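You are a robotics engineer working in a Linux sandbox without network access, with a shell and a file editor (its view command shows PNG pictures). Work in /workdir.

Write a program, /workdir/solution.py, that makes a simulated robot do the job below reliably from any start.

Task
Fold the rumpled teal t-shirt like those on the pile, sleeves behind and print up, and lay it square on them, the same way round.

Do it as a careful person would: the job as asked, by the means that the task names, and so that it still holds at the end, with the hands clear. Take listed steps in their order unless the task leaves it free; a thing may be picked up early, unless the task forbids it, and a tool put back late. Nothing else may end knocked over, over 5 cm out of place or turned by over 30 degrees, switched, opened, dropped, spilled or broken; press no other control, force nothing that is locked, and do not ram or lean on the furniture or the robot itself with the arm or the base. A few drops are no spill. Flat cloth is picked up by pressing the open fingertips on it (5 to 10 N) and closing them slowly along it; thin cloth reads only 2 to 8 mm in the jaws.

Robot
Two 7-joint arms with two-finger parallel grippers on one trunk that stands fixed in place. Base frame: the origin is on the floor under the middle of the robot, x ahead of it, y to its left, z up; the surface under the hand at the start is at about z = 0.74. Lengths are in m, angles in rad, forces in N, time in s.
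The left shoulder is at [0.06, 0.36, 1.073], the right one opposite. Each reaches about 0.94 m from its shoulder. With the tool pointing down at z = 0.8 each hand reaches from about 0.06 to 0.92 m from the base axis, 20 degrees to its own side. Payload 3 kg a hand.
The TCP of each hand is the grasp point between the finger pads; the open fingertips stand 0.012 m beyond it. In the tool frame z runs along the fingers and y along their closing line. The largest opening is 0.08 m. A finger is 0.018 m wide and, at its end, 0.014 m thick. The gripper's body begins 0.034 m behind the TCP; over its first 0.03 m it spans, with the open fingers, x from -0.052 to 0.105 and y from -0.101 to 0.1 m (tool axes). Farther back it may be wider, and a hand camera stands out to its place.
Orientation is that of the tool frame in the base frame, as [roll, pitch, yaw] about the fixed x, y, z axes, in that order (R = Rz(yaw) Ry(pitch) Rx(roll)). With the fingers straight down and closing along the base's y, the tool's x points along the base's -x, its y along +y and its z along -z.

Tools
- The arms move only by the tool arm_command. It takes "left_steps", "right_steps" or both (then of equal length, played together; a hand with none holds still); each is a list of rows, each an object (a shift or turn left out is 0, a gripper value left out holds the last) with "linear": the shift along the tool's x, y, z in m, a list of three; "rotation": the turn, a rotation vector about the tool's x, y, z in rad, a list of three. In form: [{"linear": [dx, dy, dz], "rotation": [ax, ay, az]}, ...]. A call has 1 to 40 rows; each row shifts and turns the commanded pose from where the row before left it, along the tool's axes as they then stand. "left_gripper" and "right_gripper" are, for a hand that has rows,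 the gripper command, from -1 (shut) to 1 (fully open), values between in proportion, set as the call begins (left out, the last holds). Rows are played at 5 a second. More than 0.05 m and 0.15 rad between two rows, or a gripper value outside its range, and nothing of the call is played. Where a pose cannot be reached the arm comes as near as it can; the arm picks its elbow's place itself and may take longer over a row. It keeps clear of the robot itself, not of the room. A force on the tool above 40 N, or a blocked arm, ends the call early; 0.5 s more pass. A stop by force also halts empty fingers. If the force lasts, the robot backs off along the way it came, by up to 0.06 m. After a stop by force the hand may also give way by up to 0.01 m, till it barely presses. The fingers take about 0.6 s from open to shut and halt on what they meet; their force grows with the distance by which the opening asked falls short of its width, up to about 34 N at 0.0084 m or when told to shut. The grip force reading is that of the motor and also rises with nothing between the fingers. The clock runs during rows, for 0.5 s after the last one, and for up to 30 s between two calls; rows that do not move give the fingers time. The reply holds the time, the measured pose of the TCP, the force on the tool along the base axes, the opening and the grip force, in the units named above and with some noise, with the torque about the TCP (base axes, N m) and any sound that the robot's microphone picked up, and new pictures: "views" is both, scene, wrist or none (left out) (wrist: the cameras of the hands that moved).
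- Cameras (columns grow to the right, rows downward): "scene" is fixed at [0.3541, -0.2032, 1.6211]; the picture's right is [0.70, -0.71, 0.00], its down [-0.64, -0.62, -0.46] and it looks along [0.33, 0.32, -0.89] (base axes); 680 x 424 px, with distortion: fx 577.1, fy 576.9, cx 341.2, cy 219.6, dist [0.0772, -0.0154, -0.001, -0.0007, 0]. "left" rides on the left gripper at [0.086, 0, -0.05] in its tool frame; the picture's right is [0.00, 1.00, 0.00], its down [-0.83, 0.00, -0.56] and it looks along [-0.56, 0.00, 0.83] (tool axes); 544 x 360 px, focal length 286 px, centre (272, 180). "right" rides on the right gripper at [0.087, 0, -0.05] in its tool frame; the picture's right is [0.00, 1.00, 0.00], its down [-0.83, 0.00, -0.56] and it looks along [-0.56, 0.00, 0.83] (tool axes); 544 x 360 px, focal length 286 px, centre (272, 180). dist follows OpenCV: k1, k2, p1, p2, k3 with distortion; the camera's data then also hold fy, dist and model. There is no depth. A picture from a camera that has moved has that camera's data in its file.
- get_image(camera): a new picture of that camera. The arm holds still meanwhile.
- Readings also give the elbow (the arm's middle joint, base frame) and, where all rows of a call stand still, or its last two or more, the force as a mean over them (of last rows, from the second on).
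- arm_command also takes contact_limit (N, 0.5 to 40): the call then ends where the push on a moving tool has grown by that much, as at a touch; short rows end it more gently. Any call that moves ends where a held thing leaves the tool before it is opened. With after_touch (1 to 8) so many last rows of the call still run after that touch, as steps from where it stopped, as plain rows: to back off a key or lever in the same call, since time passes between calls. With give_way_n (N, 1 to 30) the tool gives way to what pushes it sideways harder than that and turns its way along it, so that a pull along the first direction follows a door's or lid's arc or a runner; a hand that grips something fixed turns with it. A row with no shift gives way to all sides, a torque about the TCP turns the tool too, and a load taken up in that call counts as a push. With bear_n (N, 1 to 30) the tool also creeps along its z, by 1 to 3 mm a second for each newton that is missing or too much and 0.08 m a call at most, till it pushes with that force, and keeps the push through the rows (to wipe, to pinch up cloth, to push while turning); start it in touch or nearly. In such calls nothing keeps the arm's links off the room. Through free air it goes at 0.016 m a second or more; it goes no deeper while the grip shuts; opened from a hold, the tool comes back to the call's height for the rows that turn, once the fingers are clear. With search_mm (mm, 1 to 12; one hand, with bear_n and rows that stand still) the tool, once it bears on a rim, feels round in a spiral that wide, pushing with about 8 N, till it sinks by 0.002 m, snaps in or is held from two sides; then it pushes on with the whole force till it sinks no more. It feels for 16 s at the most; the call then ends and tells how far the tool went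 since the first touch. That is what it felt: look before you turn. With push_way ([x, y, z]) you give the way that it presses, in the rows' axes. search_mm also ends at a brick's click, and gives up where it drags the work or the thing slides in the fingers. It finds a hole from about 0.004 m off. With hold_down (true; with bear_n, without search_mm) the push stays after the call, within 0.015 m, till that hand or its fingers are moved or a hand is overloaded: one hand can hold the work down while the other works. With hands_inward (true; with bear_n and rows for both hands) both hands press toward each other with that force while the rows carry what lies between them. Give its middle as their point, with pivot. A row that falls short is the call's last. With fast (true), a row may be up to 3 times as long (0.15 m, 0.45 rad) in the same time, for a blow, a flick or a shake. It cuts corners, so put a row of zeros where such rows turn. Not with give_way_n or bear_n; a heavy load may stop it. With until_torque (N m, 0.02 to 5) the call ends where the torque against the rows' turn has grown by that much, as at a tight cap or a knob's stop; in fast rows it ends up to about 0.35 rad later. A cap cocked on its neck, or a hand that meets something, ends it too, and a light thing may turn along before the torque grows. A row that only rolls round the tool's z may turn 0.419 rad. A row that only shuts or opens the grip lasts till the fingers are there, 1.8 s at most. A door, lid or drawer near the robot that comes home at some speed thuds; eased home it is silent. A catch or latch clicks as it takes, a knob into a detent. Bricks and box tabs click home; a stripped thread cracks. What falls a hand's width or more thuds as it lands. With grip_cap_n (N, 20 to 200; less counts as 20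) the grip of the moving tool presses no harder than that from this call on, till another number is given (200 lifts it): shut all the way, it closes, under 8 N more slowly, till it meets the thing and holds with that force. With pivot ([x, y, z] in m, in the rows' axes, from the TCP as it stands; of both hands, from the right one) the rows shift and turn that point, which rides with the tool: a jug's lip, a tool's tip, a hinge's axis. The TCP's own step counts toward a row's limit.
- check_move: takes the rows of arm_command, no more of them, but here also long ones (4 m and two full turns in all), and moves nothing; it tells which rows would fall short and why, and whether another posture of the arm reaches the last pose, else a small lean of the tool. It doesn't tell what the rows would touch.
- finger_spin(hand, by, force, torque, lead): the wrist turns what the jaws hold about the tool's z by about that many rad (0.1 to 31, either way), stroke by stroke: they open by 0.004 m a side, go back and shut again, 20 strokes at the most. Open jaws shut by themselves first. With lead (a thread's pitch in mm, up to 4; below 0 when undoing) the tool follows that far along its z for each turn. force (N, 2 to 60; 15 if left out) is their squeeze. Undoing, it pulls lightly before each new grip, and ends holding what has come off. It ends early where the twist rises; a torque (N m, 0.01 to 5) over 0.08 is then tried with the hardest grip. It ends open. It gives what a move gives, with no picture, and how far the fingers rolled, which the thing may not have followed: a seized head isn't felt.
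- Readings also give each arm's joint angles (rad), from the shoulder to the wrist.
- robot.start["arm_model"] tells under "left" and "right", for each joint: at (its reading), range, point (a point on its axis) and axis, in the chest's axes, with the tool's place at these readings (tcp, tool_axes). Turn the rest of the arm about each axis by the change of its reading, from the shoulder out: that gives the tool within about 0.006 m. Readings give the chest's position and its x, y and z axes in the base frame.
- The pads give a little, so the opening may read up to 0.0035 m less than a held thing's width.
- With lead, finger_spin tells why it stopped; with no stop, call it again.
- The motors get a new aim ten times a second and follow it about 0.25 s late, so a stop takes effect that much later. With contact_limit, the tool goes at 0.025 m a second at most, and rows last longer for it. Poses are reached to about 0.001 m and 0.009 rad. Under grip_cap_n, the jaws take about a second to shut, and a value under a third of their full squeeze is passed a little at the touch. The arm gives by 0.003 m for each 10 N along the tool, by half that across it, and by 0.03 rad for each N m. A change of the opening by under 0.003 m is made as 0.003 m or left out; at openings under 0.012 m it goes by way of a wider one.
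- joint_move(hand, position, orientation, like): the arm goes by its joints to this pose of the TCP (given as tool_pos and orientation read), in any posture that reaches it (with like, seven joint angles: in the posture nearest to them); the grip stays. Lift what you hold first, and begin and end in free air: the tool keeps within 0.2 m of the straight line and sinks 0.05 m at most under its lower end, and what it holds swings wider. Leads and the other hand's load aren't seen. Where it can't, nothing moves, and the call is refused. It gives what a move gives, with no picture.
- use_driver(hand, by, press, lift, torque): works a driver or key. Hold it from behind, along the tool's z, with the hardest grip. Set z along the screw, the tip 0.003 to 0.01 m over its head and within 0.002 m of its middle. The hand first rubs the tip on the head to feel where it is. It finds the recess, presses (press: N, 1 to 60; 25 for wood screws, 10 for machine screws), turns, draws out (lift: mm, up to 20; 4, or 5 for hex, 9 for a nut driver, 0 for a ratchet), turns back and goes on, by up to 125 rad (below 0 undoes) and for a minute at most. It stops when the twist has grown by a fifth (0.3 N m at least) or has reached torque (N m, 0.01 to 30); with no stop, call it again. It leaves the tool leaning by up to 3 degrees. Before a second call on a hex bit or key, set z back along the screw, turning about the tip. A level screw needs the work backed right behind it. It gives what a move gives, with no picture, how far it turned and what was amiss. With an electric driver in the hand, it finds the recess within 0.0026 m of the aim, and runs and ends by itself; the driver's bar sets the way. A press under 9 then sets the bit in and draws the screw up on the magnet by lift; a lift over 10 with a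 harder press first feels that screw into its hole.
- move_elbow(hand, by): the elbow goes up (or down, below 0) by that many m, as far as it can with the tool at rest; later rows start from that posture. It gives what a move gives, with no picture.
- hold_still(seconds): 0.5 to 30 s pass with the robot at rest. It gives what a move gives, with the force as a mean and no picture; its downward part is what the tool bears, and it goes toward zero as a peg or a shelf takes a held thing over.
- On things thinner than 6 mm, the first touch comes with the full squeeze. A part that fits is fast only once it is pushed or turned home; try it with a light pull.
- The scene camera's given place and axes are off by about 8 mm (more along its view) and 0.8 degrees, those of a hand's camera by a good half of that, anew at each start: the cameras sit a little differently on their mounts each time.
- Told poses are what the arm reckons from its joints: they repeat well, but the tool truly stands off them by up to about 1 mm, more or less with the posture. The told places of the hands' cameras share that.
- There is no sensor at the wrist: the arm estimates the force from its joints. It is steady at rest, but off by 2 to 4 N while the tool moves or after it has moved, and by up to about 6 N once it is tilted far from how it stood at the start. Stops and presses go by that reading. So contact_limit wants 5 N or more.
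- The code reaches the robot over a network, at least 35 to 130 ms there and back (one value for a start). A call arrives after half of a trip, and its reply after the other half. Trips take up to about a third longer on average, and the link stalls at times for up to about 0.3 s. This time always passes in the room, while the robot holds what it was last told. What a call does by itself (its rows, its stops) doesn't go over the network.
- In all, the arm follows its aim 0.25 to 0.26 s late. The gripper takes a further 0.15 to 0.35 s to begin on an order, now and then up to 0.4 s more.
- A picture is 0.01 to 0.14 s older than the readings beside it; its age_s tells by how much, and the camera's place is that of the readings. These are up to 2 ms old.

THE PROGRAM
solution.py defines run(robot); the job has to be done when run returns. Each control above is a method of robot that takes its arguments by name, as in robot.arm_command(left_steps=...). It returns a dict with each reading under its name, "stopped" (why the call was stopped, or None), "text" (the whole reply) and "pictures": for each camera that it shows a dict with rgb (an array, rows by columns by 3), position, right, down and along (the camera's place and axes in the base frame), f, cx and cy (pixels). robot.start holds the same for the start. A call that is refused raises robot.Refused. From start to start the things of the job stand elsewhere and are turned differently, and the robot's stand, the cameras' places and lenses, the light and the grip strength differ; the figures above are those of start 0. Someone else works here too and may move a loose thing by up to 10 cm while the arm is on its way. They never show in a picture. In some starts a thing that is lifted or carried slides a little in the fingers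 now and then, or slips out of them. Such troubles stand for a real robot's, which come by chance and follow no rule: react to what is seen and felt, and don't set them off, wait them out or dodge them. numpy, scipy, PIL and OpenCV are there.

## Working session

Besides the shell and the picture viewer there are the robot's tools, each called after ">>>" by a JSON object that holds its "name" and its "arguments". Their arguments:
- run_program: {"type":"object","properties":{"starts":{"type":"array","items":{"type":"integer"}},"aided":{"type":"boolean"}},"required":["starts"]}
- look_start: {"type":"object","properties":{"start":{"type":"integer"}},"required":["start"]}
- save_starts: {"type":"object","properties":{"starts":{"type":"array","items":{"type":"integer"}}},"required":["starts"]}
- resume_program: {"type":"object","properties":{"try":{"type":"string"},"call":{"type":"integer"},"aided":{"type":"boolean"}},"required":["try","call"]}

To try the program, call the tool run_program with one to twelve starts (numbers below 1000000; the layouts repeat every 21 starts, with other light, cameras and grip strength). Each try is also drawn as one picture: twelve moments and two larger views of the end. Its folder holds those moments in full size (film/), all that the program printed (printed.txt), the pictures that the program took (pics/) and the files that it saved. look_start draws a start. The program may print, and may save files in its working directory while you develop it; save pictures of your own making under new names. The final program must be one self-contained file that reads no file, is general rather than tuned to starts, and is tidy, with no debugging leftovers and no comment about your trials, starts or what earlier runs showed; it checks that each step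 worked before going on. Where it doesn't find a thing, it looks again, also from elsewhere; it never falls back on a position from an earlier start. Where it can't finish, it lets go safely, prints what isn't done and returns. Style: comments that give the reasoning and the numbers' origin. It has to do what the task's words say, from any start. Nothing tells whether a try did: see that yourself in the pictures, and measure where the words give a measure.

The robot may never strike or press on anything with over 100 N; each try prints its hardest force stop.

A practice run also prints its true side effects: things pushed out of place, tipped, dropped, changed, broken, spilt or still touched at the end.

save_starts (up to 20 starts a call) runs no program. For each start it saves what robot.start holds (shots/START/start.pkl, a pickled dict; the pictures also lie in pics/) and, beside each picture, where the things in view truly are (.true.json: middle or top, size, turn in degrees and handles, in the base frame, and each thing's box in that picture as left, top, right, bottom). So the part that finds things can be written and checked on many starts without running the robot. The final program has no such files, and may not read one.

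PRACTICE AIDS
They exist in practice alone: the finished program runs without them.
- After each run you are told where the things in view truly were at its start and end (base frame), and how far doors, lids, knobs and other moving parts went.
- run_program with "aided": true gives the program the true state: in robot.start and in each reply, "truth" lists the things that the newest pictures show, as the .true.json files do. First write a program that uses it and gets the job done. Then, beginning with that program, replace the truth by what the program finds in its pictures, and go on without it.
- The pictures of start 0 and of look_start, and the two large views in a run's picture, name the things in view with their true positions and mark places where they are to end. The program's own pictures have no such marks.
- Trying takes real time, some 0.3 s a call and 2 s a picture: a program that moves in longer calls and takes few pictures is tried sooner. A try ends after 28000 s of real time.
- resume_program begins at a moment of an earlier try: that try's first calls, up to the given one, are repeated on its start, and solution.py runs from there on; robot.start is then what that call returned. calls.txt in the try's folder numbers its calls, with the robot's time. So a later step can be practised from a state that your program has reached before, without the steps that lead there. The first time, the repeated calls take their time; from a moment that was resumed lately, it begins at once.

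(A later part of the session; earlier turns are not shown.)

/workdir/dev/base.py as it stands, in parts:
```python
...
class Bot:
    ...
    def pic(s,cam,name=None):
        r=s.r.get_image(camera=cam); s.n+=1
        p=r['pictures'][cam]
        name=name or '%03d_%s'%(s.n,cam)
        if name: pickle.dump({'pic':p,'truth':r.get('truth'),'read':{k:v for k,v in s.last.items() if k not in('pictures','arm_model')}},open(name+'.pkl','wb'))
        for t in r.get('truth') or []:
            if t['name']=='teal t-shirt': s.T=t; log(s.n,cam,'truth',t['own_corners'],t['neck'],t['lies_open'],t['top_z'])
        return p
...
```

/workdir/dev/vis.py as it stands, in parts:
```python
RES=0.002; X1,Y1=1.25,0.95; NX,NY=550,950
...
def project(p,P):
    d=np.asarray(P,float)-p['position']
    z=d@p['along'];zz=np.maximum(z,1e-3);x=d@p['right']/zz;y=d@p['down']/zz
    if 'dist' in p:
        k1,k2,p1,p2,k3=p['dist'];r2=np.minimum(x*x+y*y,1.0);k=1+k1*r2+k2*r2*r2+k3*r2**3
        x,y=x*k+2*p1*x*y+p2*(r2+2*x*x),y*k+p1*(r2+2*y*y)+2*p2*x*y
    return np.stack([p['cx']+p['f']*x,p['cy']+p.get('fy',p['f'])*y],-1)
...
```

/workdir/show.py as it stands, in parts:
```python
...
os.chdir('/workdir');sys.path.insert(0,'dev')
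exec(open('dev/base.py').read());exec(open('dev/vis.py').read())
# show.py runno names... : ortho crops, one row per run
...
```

>>> {"name": "run_program", "arguments": {"starts": [2,10,12,6,17,18,0,9,3,7,11,1], "aided": true}}

```text
start 2: the program ran to its end; ended at 154 s after 54 calls; force stops 0; side effects: none; picture: runs/010_start2/film.png
truly, at the start (base frame, m): teal t-shirt middle [0.665, -0.011, 0.768], its own corners (two of the hem, then the upper outer ends) [[0.6, -0.014, 0.742], [0.655, -0.088, 0.742], [0.692, -0.104, 0.741], [0.597, 0.053, 0.741]], the middle of its top edge [0.767, 0.001, 0.742], 20% lying open; folded teal t-shirt middle [0.662, -0.359, 0.771], turned -98.0 degrees; folded teal t-shirt middle [0.672, -0.363, 0.75], turned -101.0 degrees
truly, at the end (base frame, m): teal t-shirt middle [0.664, 0.125, 0.758], its own corners (two of the hem, then the upper outer ends) [[0.754, 0.161, 0.762], [0.77, 0.118, 0.747], [0.687, 0.163, 0.741], [0.642, 0.074, 0.741]], the middle of its top edge [0.604, 0.168, 0.744], 27% lying open; folded teal t-shirt middle [0.662, -0.359, 0.771], turned -98.0 degrees; folded teal t-shirt middle [0.672, -0.363, 0.75], turned -101.0 degrees

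start 10: the program ran to its end; ended at 154 s after 69 calls; force stops 2, the hardest at 59 N; side effects: none; picture: runs/010_start10/film.png
truly, at the start (base frame, m): teal t-shirt middle [0.576, -0.038, 0.768], its own corners (two of the hem, then the upper outer ends) [[0.511, -0.044, 0.742], [0.57, -0.115, 0.742], [0.608, -0.129, 0.741], [0.505, 0.023, 0.741]], the middle of its top edge [0.677, -0.02, 0.742], 21% lying open; folded teal t-shirt middle [0.618, -0.418, 0.771], turned -90.0 degrees; folded teal t-shirt middle [0.628, -0.415, 0.75], turned -92.0 degrees
truly, at the end (base frame, m): teal t-shirt middle [0.505, 0.084, 0.743], its own corners (two of the hem, then the upper outer ends) [[0.453, -0.073, 0.751], [0.339, 0.143, 0.623], [0.574, 0.17, 0.798], [0.636, -0.086, 0.741]], the middle of its top edge [0.593, 0.143, 0.745], 58% lying open; folded teal t-shirt middle [0.618, -0.418, 0.771], turned -90.0 degrees; folded teal t-shirt middle [0.628, -0.415, 0.75], turned -92.0 degrees

start 12: the program ran to its end; ended at 158 s after 63 calls; force stops 0; side effects: none; picture: runs/010_start12/film.png
truly, at the start (base frame, m): teal t-shirt middle [0.543, 0.0, 0.768], its own corners (two of the hem, then the upper outer ends) [[0.483, 0.026, 0.742], [0.499, -0.064, 0.742], [0.526, -0.095, 0.741], [0.51, 0.087, 0.741]], the middle of its top edge [0.639, -0.034, 0.742], 20% lying open; folded teal t-shirt middle [0.552, -0.331, 0.771], turned -90.0 degrees; folded teal t-shirt middle [0.562, -0.327, 0.75], turned -92.0 degrees
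truly, at the end (base frame, m): teal t-shirt middle [0.478, 0.085, 0.753], its own corners (two of the hem, then the upper outer ends) [[0.437, -0.101, 0.742], [0.402, 0.139, 0.755], [0.563, 0.221, 0.744], [0.632, 0.025, 0.741]], the middle of its top edge [0.577, 0.186, 0.742], 47% lying open; folded teal t-shirt middle [0.552, -0.331, 0.771], turned -90.0 degrees; folded teal t-shirt middle [0.562, -0.327, 0.75], turned -92.0 degrees

start 6: the program ran to its end; ended at 150 s after 58 calls; force stops 0; side effects: none; picture: runs/010_start6/film.png
truly, at the start (base frame, m): teal t-shirt middle [0.517, 0.002, 0.768], its own corners (two of the hem, then the upper outer ends) [[0.458, 0.031, 0.742], [0.47, -0.06, 0.742], [0.495, -0.092, 0.741], [0.489, 0.091, 0.741]], the middle of its top edge [0.611, -0.037, 0.742], 21% lying open; folded teal t-shirt middle [0.516, -0.425, 0.771], turned -108.0 degrees; folded teal t-shirt middle [0.525, -0.424, 0.75], turned -110.0 degrees
truly, at the end (base frame, m): teal t-shirt middle [0.641, 0.072, 0.752], its own corners (two of the hem, then the upper outer ends) [[0.625, -0.133, 0.742], [0.573, -0.093, 0.745], [0.757, 0.185, 0.741], [0.725, 0.107, 0.744]], the middle of its top edge [0.675, 0.162, 0.742], 45% lying open; folded teal t-shirt middle [0.516, -0.425, 0.771], turned -108.0 degrees; folded teal t-shirt middle [0.525, -0.424, 0.75], turned -110.0 degrees

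start 17: the program ran to its end; ended at 144 s after 54 calls; force stops 2, the hardest at 40 N; side effects: none; picture: runs/010_start17/film.png
truly, at the start (base frame, m): teal t-shirt middle [0.57, -0.16, 0.768], its own corners (two of the hem, then the upper outer ends) [[0.505, -0.151, 0.742], [0.545, -0.233, 0.742], [0.579, -0.256, 0.741], [0.515, -0.084, 0.741]], the middle of its top edge [0.672, -0.167, 0.742], 21% lying open; folded teal t-shirt middle [0.595, -0.428, 0.771], turned -74.0 degrees; folded teal t-shirt middle [0.605, -0.416, 0.75], turned -77.0 degrees
truly, at the end (base frame, m): teal t-shirt middle [0.668, -0.118, 0.754], its own corners (two of the hem, then the upper outer ends) [[0.656, -0.15, 0.766], [0.481, -0.174, 0.758], [0.749, -0.151, 0.751], [0.659, -0.134, 0.753]], the middle of its top edge [0.764, -0.003, 0.756], 36% lying open; folded teal t-shirt middle [0.595, -0.428, 0.771], turned -74.0 degrees; folded teal t-shirt middle [0.605, -0.416, 0.75], turned -77.0 degrees

start 18: the program ran to its end; ended at 179 s after 69 calls; force stops 0; side effects: none; picture: runs/010_start18/film.png
truly, at the start (base frame, m): teal t-shirt middle [0.679, -0.076, 0.768], its own corners (two of the hem, then the upper outer ends) [[0.62, -0.047, 0.742], [0.633, -0.138, 0.742], [0.658, -0.17, 0.741], [0.65, 0.013, 0.741]], the middle of its top edge [0.774, -0.114, 0.742], 20% lying open; folded teal t-shirt middle [0.598, -0.38, 0.771], turned -84.0 degrees; folded teal t-shirt middle [0.61, -0.371, 0.75], turned -86.0 degrees
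truly, at the end (base frame, m): teal t-shirt middle [0.693, -0.125, 0.759], its own corners (two of the hem, then the upper outer ends) [[0.499, -0.224, 0.742], [0.63, -0.142, 0.741], [0.82, -0.034, 0.741], [0.727, -0.06, 0.767]], the middle of its top edge [0.794, -0.133, 0.742], 29% lying open; folded teal t-shirt middle [0.598, -0.38, 0.771], turned -84.0 degrees; folded teal t-shirt middle [0.61, -0.371, 0.75], turned -86.0 degrees

start 0: the program ran to its end; ended at 177 s after 62 calls; force stops 0; side effects: none; picture: runs/010_start0/film.png
truly, at the start (base frame, m): teal t-shirt middle [0.685, -0.023, 0.768], its own corners (two of the hem, then the upper outer ends) [[0.62, -0.014, 0.742], [0.66, -0.096, 0.742], [0.694, -0.119, 0.741], [0.63, 0.053, 0.741]], the middle of its top edge [0.786, -0.03, 0.742], 20% lying open; folded teal t-shirt middle [0.669, -0.326, 0.771], turned -98.0 degrees; folded teal t-shirt middle [0.679, -0.33, 0.75], turned -100.0 degrees
truly, at the end (base frame, m): teal t-shirt middle [0.543, 0.148, 0.756], its own corners (two of the hem, then the upper outer ends) [[0.599, 0.123, 0.779], [0.565, 0.193, 0.771], [0.577, 0.235, 0.741], [0.62, 0.146, 0.746]], the middle of its top edge [0.469, 0.238, 0.742], 27% lying open; folded teal t-shirt middle [0.669, -0.326, 0.771], turned -98.0 degrees; folded teal t-shirt middle [0.679, -0.33, 0.75], turned -100.0 degrees

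start 9: the program ran to its end; ended at 152 s after 59 calls; force stops 4, the hardest at 49 N; side effects: crew tee on the floor; picture: runs/010_start9/film.png
truly, at the start (base frame, m): teal t-shirt middle [0.644, -0.048, 0.768], its own corners (two of the hem, then the upper outer ends) [[0.588, -0.014, 0.742], [0.594, -0.106, 0.742], [0.617, -0.14, 0.741], [0.622, 0.043, 0.741]], the middle of its top edge [0.736, -0.093, 0.742], 21% lying open; folded teal t-shirt middle [0.677, -0.333, 0.771], turned -85.0 degrees; folded teal t-shirt middle [0.689, -0.326, 0.75], turned -88.0 degrees
truly, at the end (base frame, m): teal t-shirt middle [0.296, -0.012, 0.018], its own corners (two of the hem, then the upper outer ends) [[0.274, -0.131, 0.006], [0.195, -0.24, 0.002], [0.343, 0.018, 0.001], [0.243, 0.175, 0.001]], the middle of its top edge [0.341, 0.113, 0.003], 48% lying open; folded teal t-shirt middle [0.677, -0.324, 0.771], turned -83.0 degrees; folded teal t-shirt middle [0.689, -0.322, 0.75], turned -87.0 degrees

start 3: the program ran to its end; ended at 158 s after 62 calls; force stops 3, the hardest at 46 N; side effects: none; picture: runs/010_start3/film.png
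truly, at the start (base frame, m): teal t-shirt middle [0.582, 0.087, 0.768], its own corners (two of the hem, then the upper outer ends) [[0.517, 0.097, 0.742], [0.556, 0.014, 0.742], [0.59, -0.009, 0.741], [0.528, 0.163, 0.741]], the middle of its top edge [0.683, 0.079, 0.742], 20% lying open; folded teal t-shirt middle [0.531, -0.257, 0.771], turned -95.0 degrees; folded teal t-shirt middle [0.541, -0.259, 0.75], turned -98.0 degrees
truly, at the end (base frame, m): teal t-shirt middle [0.482, 0.118, 0.754], its own corners (two of the hem, then the upper outer ends) [[0.469, 0.115, 0.77], [0.506, 0.082, 0.77], [0.582, 0.088, 0.741], [0.315, 0.173, 0.675]], the middle of its top edge [0.518, 0.225, 0.742], 37% lying open; folded teal t-shirt middle [0.538, -0.264, 0.771], turned -95.0 degrees; folded teal t-shirt middle [0.542, -0.261, 0.75], turned -97.0 degrees

start 7: the program ran to its end; ended at 167 s after 69 calls; force stops 4, the hardest at 40 N; side effects: crew tee on the floor; picture: runs/010_start7/film.png
truly, at the start (base frame, m): teal t-shirt middle [0.584, -0.029, 0.768], its own corners (two of the hem, then the upper outer ends) [[0.534, 0.013, 0.742], [0.524, -0.078, 0.742], [0.54, -0.115, 0.741], [0.578, 0.064, 0.741]], the middle of its top edge [0.666, -0.089, 0.742], 21% lying open; folded teal t-shirt middle [0.634, -0.34, 0.771], turned -120.0 degrees; folded teal t-shirt middle [0.643, -0.337, 0.75], turned -122.0 degrees
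truly, at the end (base frame, m): teal t-shirt middle [0.344, 0.067, 0.017], its own corners (two of the hem, then the upper outer ends) [[0.149, 0.142, 0.065], [0.274, 0.021, 0.001], [0.447, -0.06, 0.001], [0.27, 0.238, 0.009]], the middle of its top edge [0.44, 0.127, 0.003], 46% lying open; folded teal t-shirt middle [0.634, -0.34, 0.771], turned -120.0 degrees; folded teal t-shirt middle [0.643, -0.337, 0.75], turned -122.0 degrees

start 11: the program ran to its end; ended at 144 s after 54 calls; force stops 0; side effects: none; picture: runs/010_start11/film.png
truly, at the start (base frame, m): teal t-shirt middle [0.622, -0.077, 0.768], its own corners (two of the hem, then the upper outer ends) [[0.557, -0.065, 0.742], [0.594, -0.149, 0.742], [0.627, -0.173, 0.741], [0.57, 0.001, 0.741]], the middle of its top edge [0.723, -0.088, 0.742], 20% lying open; folded teal t-shirt middle [0.624, -0.315, 0.771], turned -115.0 degrees; folded teal t-shirt middle [0.633, -0.31, 0.75], turned -117.0 degrees
truly, at the end (base frame, m): teal t-shirt middle [0.542, 0.065, 0.749], its own corners (two of the hem, then the upper outer ends) [[0.641, -0.134, 0.742], [0.543, -0.123, 0.745], [0.591, 0.194, 0.757], [0.627, 0.106, 0.744]], the middle of its top edge [0.528, 0.245, 0.742], 50% lying open; folded teal t-shirt middle [0.624, -0.315, 0.771], turned -115.0 degrees; folded teal t-shirt middle [0.633, -0.31, 0.75], turned -117.0 degrees

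start 1: the program ran to its end; ended at 160 s after 69 calls; force stops 2, the hardest at 40 N; side effects: none; picture: runs/010_start1/film.png
truly, at the start (base frame, m): teal t-shirt middle [0.66, -0.145, 0.768], its own corners (two of the hem, then the upper outer ends) [[0.599, -0.121, 0.742], [0.619, -0.211, 0.742], [0.649, -0.239, 0.743], [0.624, -0.059, 0.741]], the middle of its top edge [0.757, -0.175, 0.742], 20% lying open; folded teal t-shirt middle [0.561, -0.347, 0.771], turned -80.0 degrees; folded teal t-shirt middle [0.572, -0.335, 0.75], turned -83.0 degrees
truly, at the end (base frame, m): teal t-shirt middle [0.493, 0.017, 0.752], its own corners (two of the hem, then the upper outer ends) [[0.71, 0.062, 0.742], [0.661, 0.034, 0.758], [0.476, -0.013, 0.781], [0.501, -0.011, 0.741]], the middle of its top edge [0.361, 0.027, 0.684], 28% lying open; folded teal t-shirt middle [0.565, -0.348, 0.771], turned -80.0 degrees; folded teal t-shirt middle [0.576, -0.336, 0.75], turned -82.0 degrees
```

```bash
cd /workdir && python3 show.py 010 0.4 '*_diag' '*_side*' '*_fold*'
```

```text
(no output)
```

View /workdir/m.png

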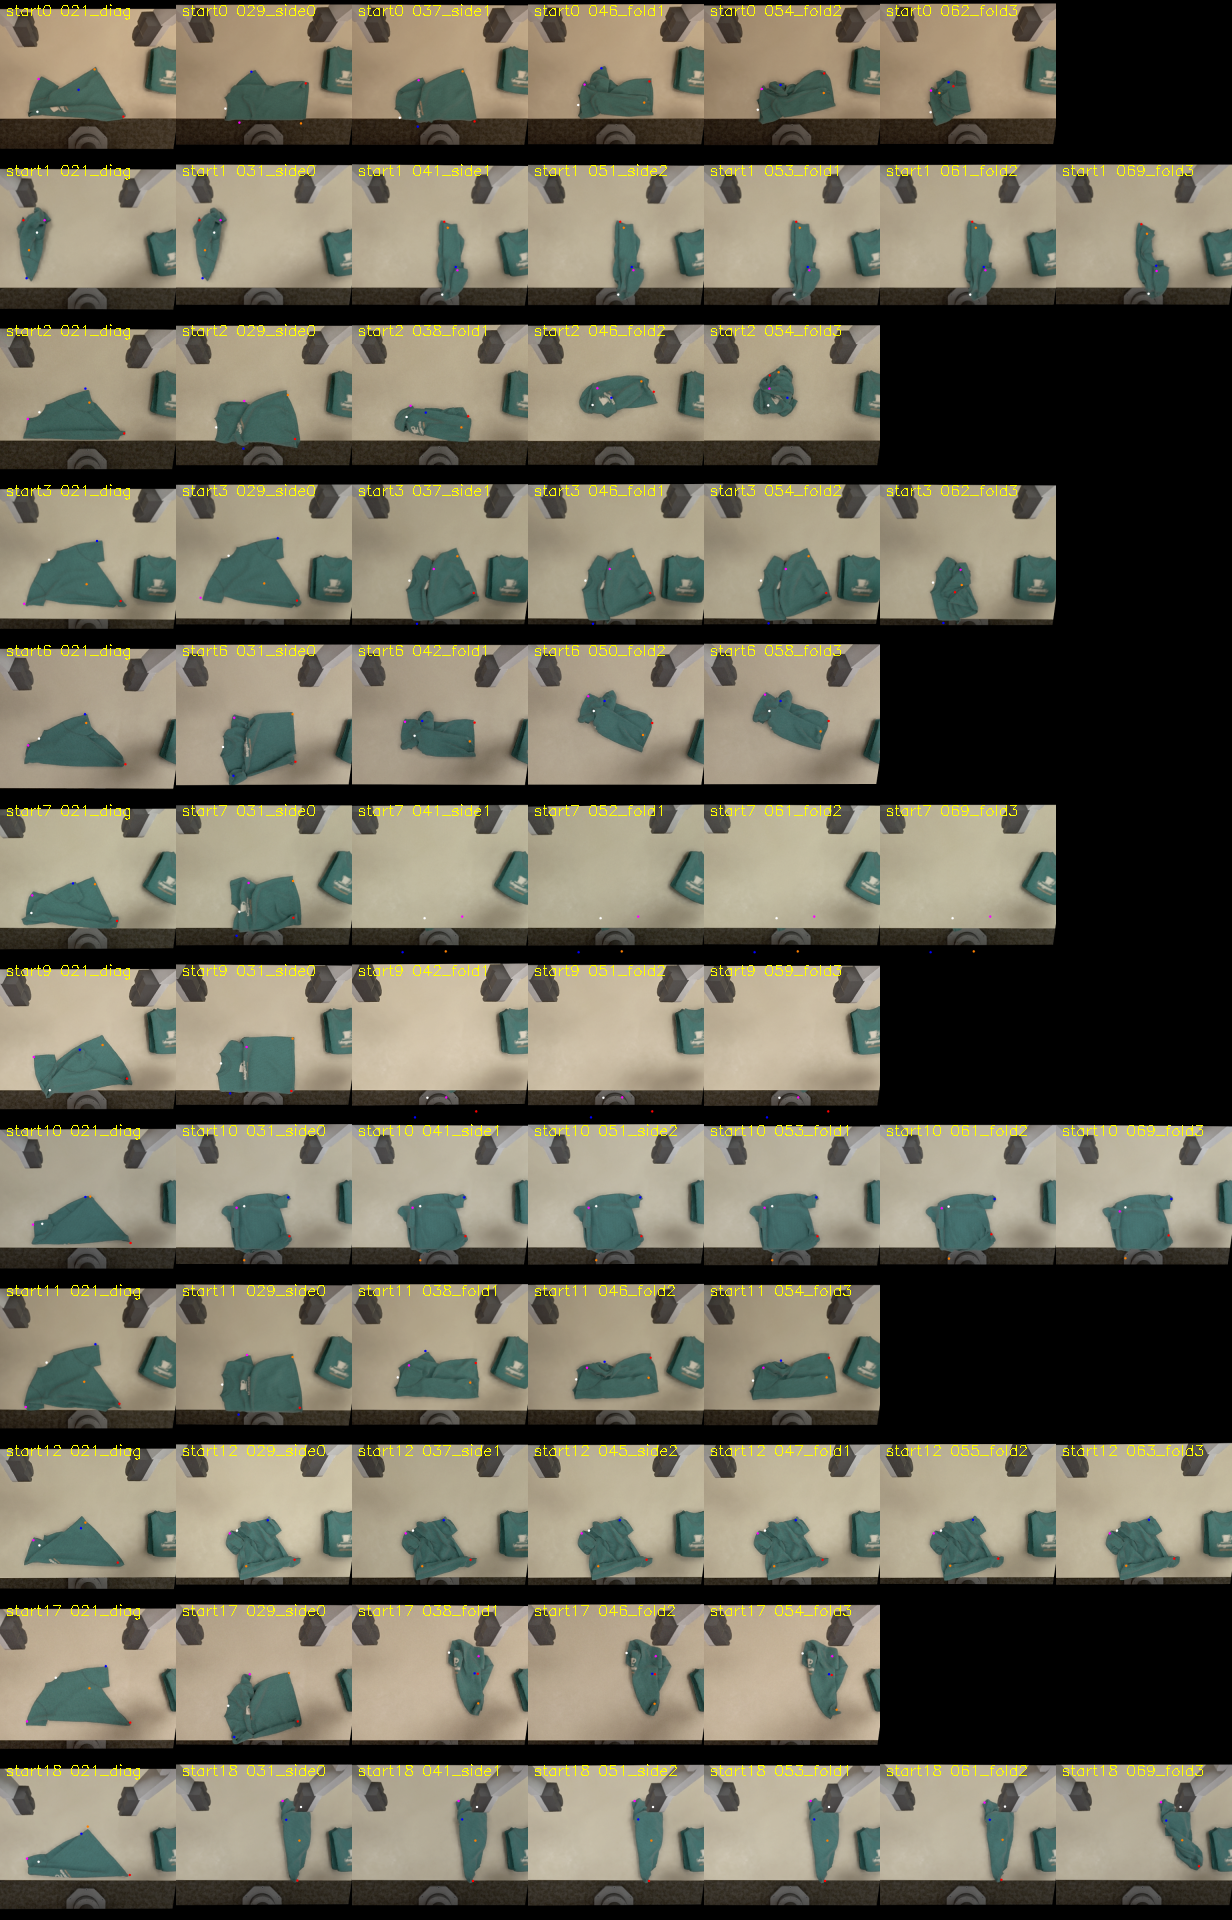

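```bash
cd /workdir && python3 show.py 010 1.0 '*_side0' && python3 - <<'E'
import cv2
im=cv2.imread('/workdir/m.png');print(im.shape)
E
cut -c1-200 runs/010_start9/log.txt | head -60
```

```text
(1200, 1760, 3)
1 t=2.5 L [0.564 0.032 1.149] w80.0 g0 fz-1 R [ 0.45  -0.419  1.1  ] w80.0 g0 fz1  real 3
2 heap truth [[0.588, -0.014, 0.742], [0.594, -0.106, 0.742], [0.617, -0.14, 0.741], [0.622, 0.043, 0.741]] [0.736, -0.093, 0.742] 0.21 0.813
edge 0.376
3 t=6.2 L [ 0.73  -0.109  0.758] w30.2 g0 fz2 R [ 0.45  -0.419  1.1  ] w80.0 g0 fz2  real 15
4 t=8.3 L [ 0.73  -0.109  0.757] w10.7 g1 fz3 R [ 0.45  -0.419  1.1  ] w80.0 g0 fz2  real 33
5 t=9.5 L [ 0.73  -0.109  0.757] w2.9 g34 fz2 R [ 0.45  -0.419  1.1  ] w80.0 g0 fz2  real 18
6 t=16.1 L [0.552 0.421 0.919] w2.6 g34 fz-3 R [0.49  0.017 1.05 ] w80.0 g0 fz2  real 81
7 tip1 truth [[0.554, 0.159, 0.742], [0.474, 0.192, 0.744], [0.569, 0.335, 0.787], [0.56, 0.286, 0.748]] [0.575, 0.409, 0.861] 0.25 0.925
8 t=19.6 L [0.552 0.421 0.92 ] w2.6 g33 fz-3 R [0.548 0.145 0.756] w30.2 g0 fz6  real 37
9 t=21.8 L [0.552 0.421 0.92 ] w2.6 g34 fz-3 R [0.548 0.146 0.756] w11.3 g2 fz6  real 23
10 t=27.6 L [0.552 0.421 0.92 ] w2.6 g34 fz-3 R [0.548 0.146 0.756] w3.8 g10 fz7  real 86
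11 t=30.4 L [0.552 0.422 0.919] w79.5 g0 fz-2 R [0.548 0.146 0.756] w3.8 g10 fz6  real 44
12 t=37.1 L [0.491 0.3   1.05 ] w79.5 g0 fz2 R [ 0.55  -0.168  0.951] w3.5 g10 fz1  real 95
13 tip2 truth [[0.561, -0.154, 0.945], [0.579, -0.096, 0.742], [0.569, 0.147, 0.741], [0.64, -0.028, 0.741]] [0.542, 0.165, 0.758] 0.27 0.954
span 0.335012433537921
14 t=40.7 L [0.522 0.165 0.756] w29.6 g0 fz7 R [ 0.55  -0.168  0.951] w3.5 g9 fz0  real 41
15 t=42.1 L [0.522 0.165 0.756] w13.0 g1 fz6 R [ 0.55  -0.168  0.951] w3.5 g9 fz0  real 14
16 t=47.9 L [0.522 0.165 0.756] w5.5 g6 fz7 R [ 0.55  -0.168  0.951] w3.5 g10 fz0  real 55
17 t=53.3 L [0.422 0.346 0.774] w5.2 g5 fz-2 R [ 0.421 -0.146  0.773] w3.8 g10 fz1  real 56
18 t=55.9 L [0.421 0.347 0.773] w30.2 g0 fz-1 R [ 0.42  -0.149  0.772] w29.6 g0 fz2  real 26
19 t=56.7 L [0.421 0.347 0.813] w30.2 g0 fz-2 R [ 0.42  -0.148  0.811] w29.6 g0 fz1  real 6
20 t=60.3 L [0.581 0.101 1.201] w80.0 g0 fz2 R [ 0.45 -0.36  1.02] w80.0 g0 fz1  real 5
21 diag truth [[0.437, -0.146, 0.75], [0.605, -0.022, 0.742], [0.546, 0.32, 0.744], [0.581, 0.092, 0.758]] [0.38, 0.242, 0.744] 0.62 0.769
22 t=63.6 L [0.566 0.092 0.756] w26.1 g0 fz8 R [ 0.44  -0.128  0.756] w26.4 g0 fz11  real 12
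23 t=65.4 L [0.565 0.091 0.756] w12.5 g3 fz8 R [ 0.439 -0.128  0.756] w12.2 g3 fz12  real 17
24 t=71.2 L [0.566 0.091 0.756] w2.3 g34 fz8 R [ 0.439 -0.128  0.756] w4.6 g7 fz12  real 81
25 t=74.6 L [0.76  0.211 1.267] w2.3 g34 fz-2 R [ 0.759 -0.1    1.174] w4.1 g6 fz3  real 30
26 t=76.1 L [0.759 0.212 1.249] w2.3 g34 fz-1 R [ 0.76  -0.108  1.156] w3.2 g3 fz3  real 12
27 t=81.6 L [0.332 0.216 0.778] w2.3 g34 fz0 R [ 0.425 -0.106  0.771] w2.0 g33 fz2  real 38
28 t=84.4 L [0.33  0.218 0.777] w30.4 g0 fz0 R [ 0.425 -0.107  0.771] w30.2 g0 fz1  real 21
29 t=85.6 L [0.331 0.218 0.838] w30.4 g0 fz-1 R [ 0.424 -0.108  0.83 ] w30.2 g0 fz2  real 9
30 t=88.9 L [0.599 0.097 1.2  ] w79.8 g0 fz0 R [ 0.45 -0.36  1.02] w79.8 g0 fz0  real 8
31 side0 truth [[0.375, -0.087, 0.734], [0.637, -0.093, 0.742], [0.595, 0.137, 0.741], [0.364, 0.219, 0.622]] [0.514, 0.265, 0.742] 0.68 0.786
print mm2 2500
32 t=92.7 L [0.582 0.126 0.76 ] w25.8 g0 fz18 R [ 0.627 -0.075  0.755] w25.8 g0 fz4  real 15
33 t=94.1 L [0.583 0.127 0.76 ] w13.3 g2 fz18 R [ 0.627 -0.075  0.755] w13.0 g0 fz4  real 18
34 t=99.9 L [0.584 0.127 0.76 ] w3.8 g4 fz17 R [ 0.627 -0.075  0.755] w2.9 g34 fz5  real 60
35 t=103.3 L [0.763 0.198 1.26 ] w2.0 g34 fz-8 R [ 0.756 -0.089  1.182] w2.9 g34 fz10  real 44
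MISS 0.01799138682814638 {'right': array([ 0.76 , -0.105,  1.174]), 'left': array([0.76 , 0.214, 1.267])}
36 t=104.4 L [0.76  0.194 1.324] w2.0 g35 fz-7 R [ 0.754 -0.085  1.246] w2.9 g34 fz7 stopped in row 3 (right hand): the force on the tool passed its limit  real 8
37 t=106.9 L [0.693 0.193 1.199] w2.0 g34 fz-5 R [ 0.715 -0.085  1.123] w2.9 g34 fz9 stopped in row 10 (right hand): the force on the tool passed its limit real 16
38 t=114.4 L [0.253 0.197 0.765] w2.0 g34 fz-1 R [ 0.234 -0.088  0.763] w2.9 g34 fz2  real 65
39 t=117.3 L [0.253 0.204 0.765] w29.9 g0 fz-1 R [ 0.232 -0.094  0.761] w29.6 g0 fz2  real 28
40 t=119.5 L [0.256 0.203 0.824] w29.9 g0 fz0 R [ 0.233 -0.095  0.821] w29.6 g0 fz2  real 11
41 t=123.3 L [0.597 0.102 1.202] w80.0 g0 fz0 R [ 0.447 -0.361  1.02 ] w80.0 g0 fz2  real 19
42 fold1 truth [[0.274, -0.131, 0.006], [0.195, -0.24, 0.002], [0.343, 0.018, 0.001], [0.243, 0.175, 0.001]] [0.341, 0.113, 0.003] 0.48 0.074
43 t=126.9 L [0.426 0.042 0.948] w25.8 g0 fz-0 R [ 0.304 -0.286  0.9  ] w26.1 g0 fz2  real 21
MISS 0.2208753457021893 {'right': array([ 0.184, -0.224,  0.752]), 'left': array([0.33 , 0.006, 0.752])}
44 t=128.3 L [0.426 0.042 0.948] w12.8 g0 fz-1 R [ 0.304 -0.286  0.901] w13.3 g0 fz2  real 7
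45 t=129.7 L [0.426 0.042 0.948] w0.0 g27 fz-1 R [ 0.304 -0.286  0.901] w0.0 g25 fz2  real 8
46 t=134.2 L [0.739 0.075 1.133] w0.0 g27 fz1 R [ 0.739 -0.354  1.156] w0.0 g26 fz1  real 27
47 t=135.5 L [0.74  0.089 1.094] w0.0 g26 fz1 R [ 0.741 -0.363  1.1  ] w0.0 g25 fz2  real 7
MISS 0.5633107911574086 {'right': array([ 1.191, -0.3  ,  0.768]), 'left': array([1.08 , 0.031, 0.768])}
48 t=136.9 L [0.74  0.089 1.094] w29.9 g0 fz1 R [ 0.741 -0.363  1.1  ] w29.9 g0 fz2  real 7
49 t=139.1 L [0.738 0.089 1.154] w29.9 g0 fz2 R [ 0.741 -0.363  1.16 ] w29.9 g0 fz-0  real 12
50 t=141.6 L [0.602 0.1   1.201] w79.8 g0 fz0 R [ 0.45  -0.361  1.02 ] w79.5 g0 fz0  real 13
51 fold2 truth [[0.274, -0.131, 0.006], [0.195, -0.24, 0.002], [0.343, 0.018, 0.001], [0.243, 0.175, 0.001]] [0.341, 0.113, 0.003] 0.48 0.074
52 t=144.3 L [0.603 0.1   1.201] w79.8 g0 fz1 R [ 0.708 -0.423  0.794] w30.4 g0 fz1 stopped in row 10 (right hand): the force on the tool passed its limit real 14
53 t=145.5 L [0.602 0.1   1.201] w79.8 g0 fz1 R [ 0.708 -0.424  0.794] w13.3 g0 fz0  real 8
54 t=146.7 L [0.602 0.1   1.201] w79.8 g0 fz1 R [ 0.708 -0.424  0.794] w0.0 g24 fz0  real 7
```

View /workdir/m.png

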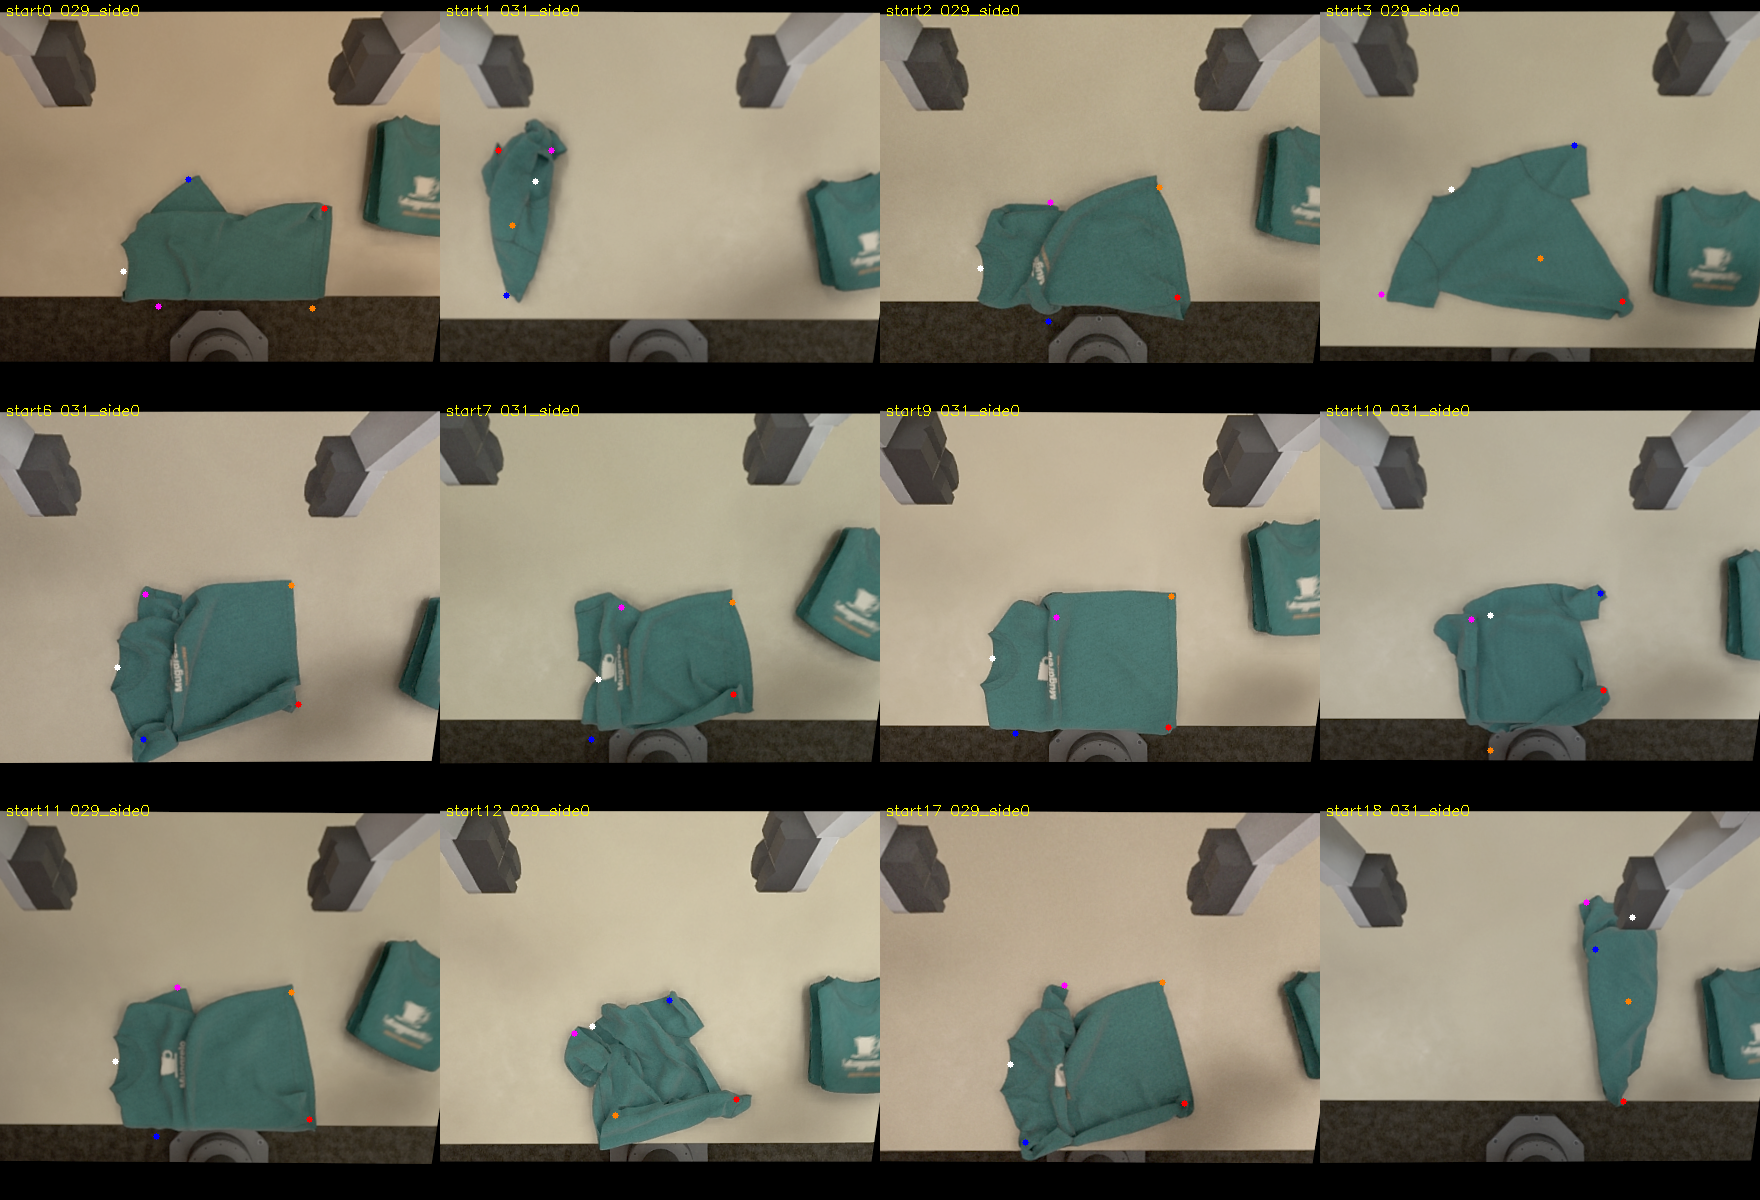

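```bash
cd /workdir && cat > crop.py <<'E'
import sys,glob,os
os.chdir('/workdir');sys.path.insert(0,'dev')
exec(open('dev/base.py').read());exec(open('dev/vis.py').read())
# crop.py cols half scale files... : ortho crops around the shirt
cols=int(sys.argv[1]);hw=float(sys.argv[2]);sc=float(sys.argv[3]);ims=[]
for pat in sys.argv[4:]:
  for f in sorted(glob.glob('runs/'+pat+'.pkl'),key=lambda s:(int(s.split('start')[1].split('/')[0].split('_')[0]),s)):
    D=pickle.load(open(f,'rb'));T=[t for t in D.get('truth') or [] if t['name']=='teal t-shirt']
    c=D.get('centre',T[0]['centre'] if T else (0.6,0.1));r=RES/sc;n=int(hw/r)
    X,Y=np.meshgrid(c[0]-r*np.arange(-n,n),c[1]-r*np.arange(-n,n),indexing='ij')
    uv=project(D['pic'],np.stack([X,Y,np.full_like(X,D.get('z',0.745))],-1)).astype('f4')
    im=cv2.remap(D['pic']['rgb'],uv[...,0],uv[...,1],cv2.INTER_LINEAR)[...,::-1]
    im=np.ascontiguousarray((255*(im/255.)**0.65).astype('u1'))
    for t in T:
        for i,q in enumerate(t['own_corners']+[t['neck']]):
            cv2.circle(im,(int(n+(c[1]-q[1])/r),int(n+(c[0]-q[0])/r)),2,[(0,0,255),(0,128,255),(255,0,255),(255,0,0),(255,255,255)][i],-1)
    for q in D.get('marks',[]):
        cv2.drawMarker(im,(int(n+(c[1]-q[1])/r),int(n+(c[0]-q[0])/r)),(0,255,255),cv2.MARKER_CROSS,7)
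    cv2.putText(im,f[14:-4],(5,15),0,0.45,(0,255,255),1);ims.append(im)
while len(ims)%cols: ims.append(np.zeros_like(ims[0]))
cv2.imwrite('m.png',np.vstack([np.hstack(ims[i:i+cols]) for i in range(0,len(ims),cols)]))
E
python3 crop.py 4 0.3 1.4 '010_start0/*_side1' '010_start0/*_fold*' '010_start11/*_diag' '010_start11/*_fold*' '010_start6/*_diag' '010_start6/*_fold*'; tail -28 runs/010_start0/log.txt | cut -c1-170
```

```text
36 t=113.1 L [0.601 0.1   1.2  ] w79.7 g0 fz0 R [ 0.451 -0.36   1.021] w80.0 g0 fz-1  real 8
37 side1 truth [[0.424, -0.123, 0.712], [0.674, -0.062, 0.742], [0.63, 0.157, 0.746], [0.398, 0.16, 0.56]] [0.442, 0.251, 0.742] 0.58 0.786
print mm2 2136
38 t=116.7 L [0.621 0.139 0.756] w26.2 g0 fz7 R [ 0.66  -0.051  0.755] w26.2 g0 fz7  real 8
39 t=119.6 L [0.621 0.138 0.756] w12.8 g0 fz9 R [ 0.66  -0.051  0.755] w13.1 g0 fz7  real 22
40 t=121.5 L [0.621 0.138 0.756] w2.9 g34 fz8 R [ 0.66  -0.051  0.755] w3.5 g34 fz7  real 17
41 t=129.8 L [0.332 0.209 0.777] w2.9 g34 fz1 R [ 0.428 -0.107  0.771] w3.2 g34 fz-1  real 60
42 t=133.0 L [0.612 0.209 0.764] w2.9 g34 fz1 R [ 0.516 -0.107  0.764] w3.2 g34 fz-0  real 20
43 t=134.3 L [0.612 0.21  0.763] w29.8 g0 fz1 R [ 0.515 -0.107  0.764] w30.4 g0 fz0  real 9
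44 t=135.4 L [0.612 0.209 0.824] w29.8 g0 fz0 R [ 0.515 -0.108  0.824] w30.4 g0 fz-0  real 5
45 t=137.8 L [0.6   0.1   1.199] w80.0 g0 fz-2 R [ 0.45  -0.358  1.021] w79.7 g0 fz-1  real 2
46 fold1 truth [[0.624, -0.117, 0.745], [0.517, -0.091, 0.751], [0.607, 0.208, 0.741], [0.69, 0.123, 0.741]] [0.505, 0.239, 0.742] 0.47 0.782
47 t=141.1 L [0.675 0.111 0.755] w26.2 g0 fz5 R [ 0.612 -0.102  0.755] w26.6 g0 fz7  real 8
48 t=146.8 L [0.674 0.111 0.755] w13.4 g0 fz5 R [ 0.612 -0.102  0.755] w13.1 g1 fz6  real 35
49 t=152.5 L [0.675 0.111 0.755] w3.8 g13 fz5 R [ 0.612 -0.101  0.755] w1.9 g33 fz6  real 35
50 t=154.3 L [0.58  0.109 0.769] w3.8 g13 fz0 R [ 0.661 -0.101  0.766] w1.9 g34 fz0  real 13
51 t=155.8 L [0.58  0.109 0.769] w29.8 g0 fz-1 R [ 0.661 -0.101  0.766] w29.8 g0 fz0  real 12
52 t=156.9 L [0.579 0.109 0.828] w29.8 g0 fz-3 R [ 0.661 -0.101  0.826] w29.8 g0 fz0  real 7
53 t=159.3 L [0.6   0.101 1.2  ] w80.0 g0 fz-1 R [ 0.449 -0.36   1.019] w80.0 g0 fz-1  real 6
54 fold2 truth [[0.664, -0.111, 0.742], [0.565, -0.108, 0.746], [0.585, 0.201, 0.741], [0.606, 0.107, 0.744]] [0.481, 0.222, 0.742] 0.45 0.793
55 t=164.2 L [0.6   0.101 1.2  ] w80.0 g0 fz1 R [ 0.577 -0.139  0.754] w29.4 g0 fz9  real 12
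56 t=165.7 L [0.6   0.101 1.2  ] w80.0 g0 fz1 R [ 0.576 -0.139  0.754] w12.2 g1 fz10  real 9
57 t=167.3 L [0.6   0.101 1.2  ] w80.0 g0 fz2 R [ 0.576 -0.139  0.754] w1.9 g34 fz10  real 8
58 t=171.0 L [0.6   0.101 1.2  ] w80.0 g0 fz-1 R [0.564 0.191 0.774] w1.9 g34 fz1  real 24
59 t=172.4 L [0.6   0.101 1.2  ] w80.0 g0 fz-1 R [0.564 0.191 0.774] w29.8 g0 fz-0  real 10
60 t=173.3 L [0.6   0.101 1.2  ] w80.0 g0 fz-2 R [0.564 0.19  0.834] w29.8 g0 fz-1  real 6
61 t=176.6 L [0.6 0.1 1.2] w80.0 g0 fz-1 R [ 0.449 -0.36   1.02 ] w80.0 g0 fz-1  real 6
62 fold3 truth [[0.599, 0.123, 0.779], [0.565, 0.193, 0.771], [0.577, 0.235, 0.741], [0.62, 0.146, 0.746]] [0.469, 0.238, 0.742] 0.27 0.801
```

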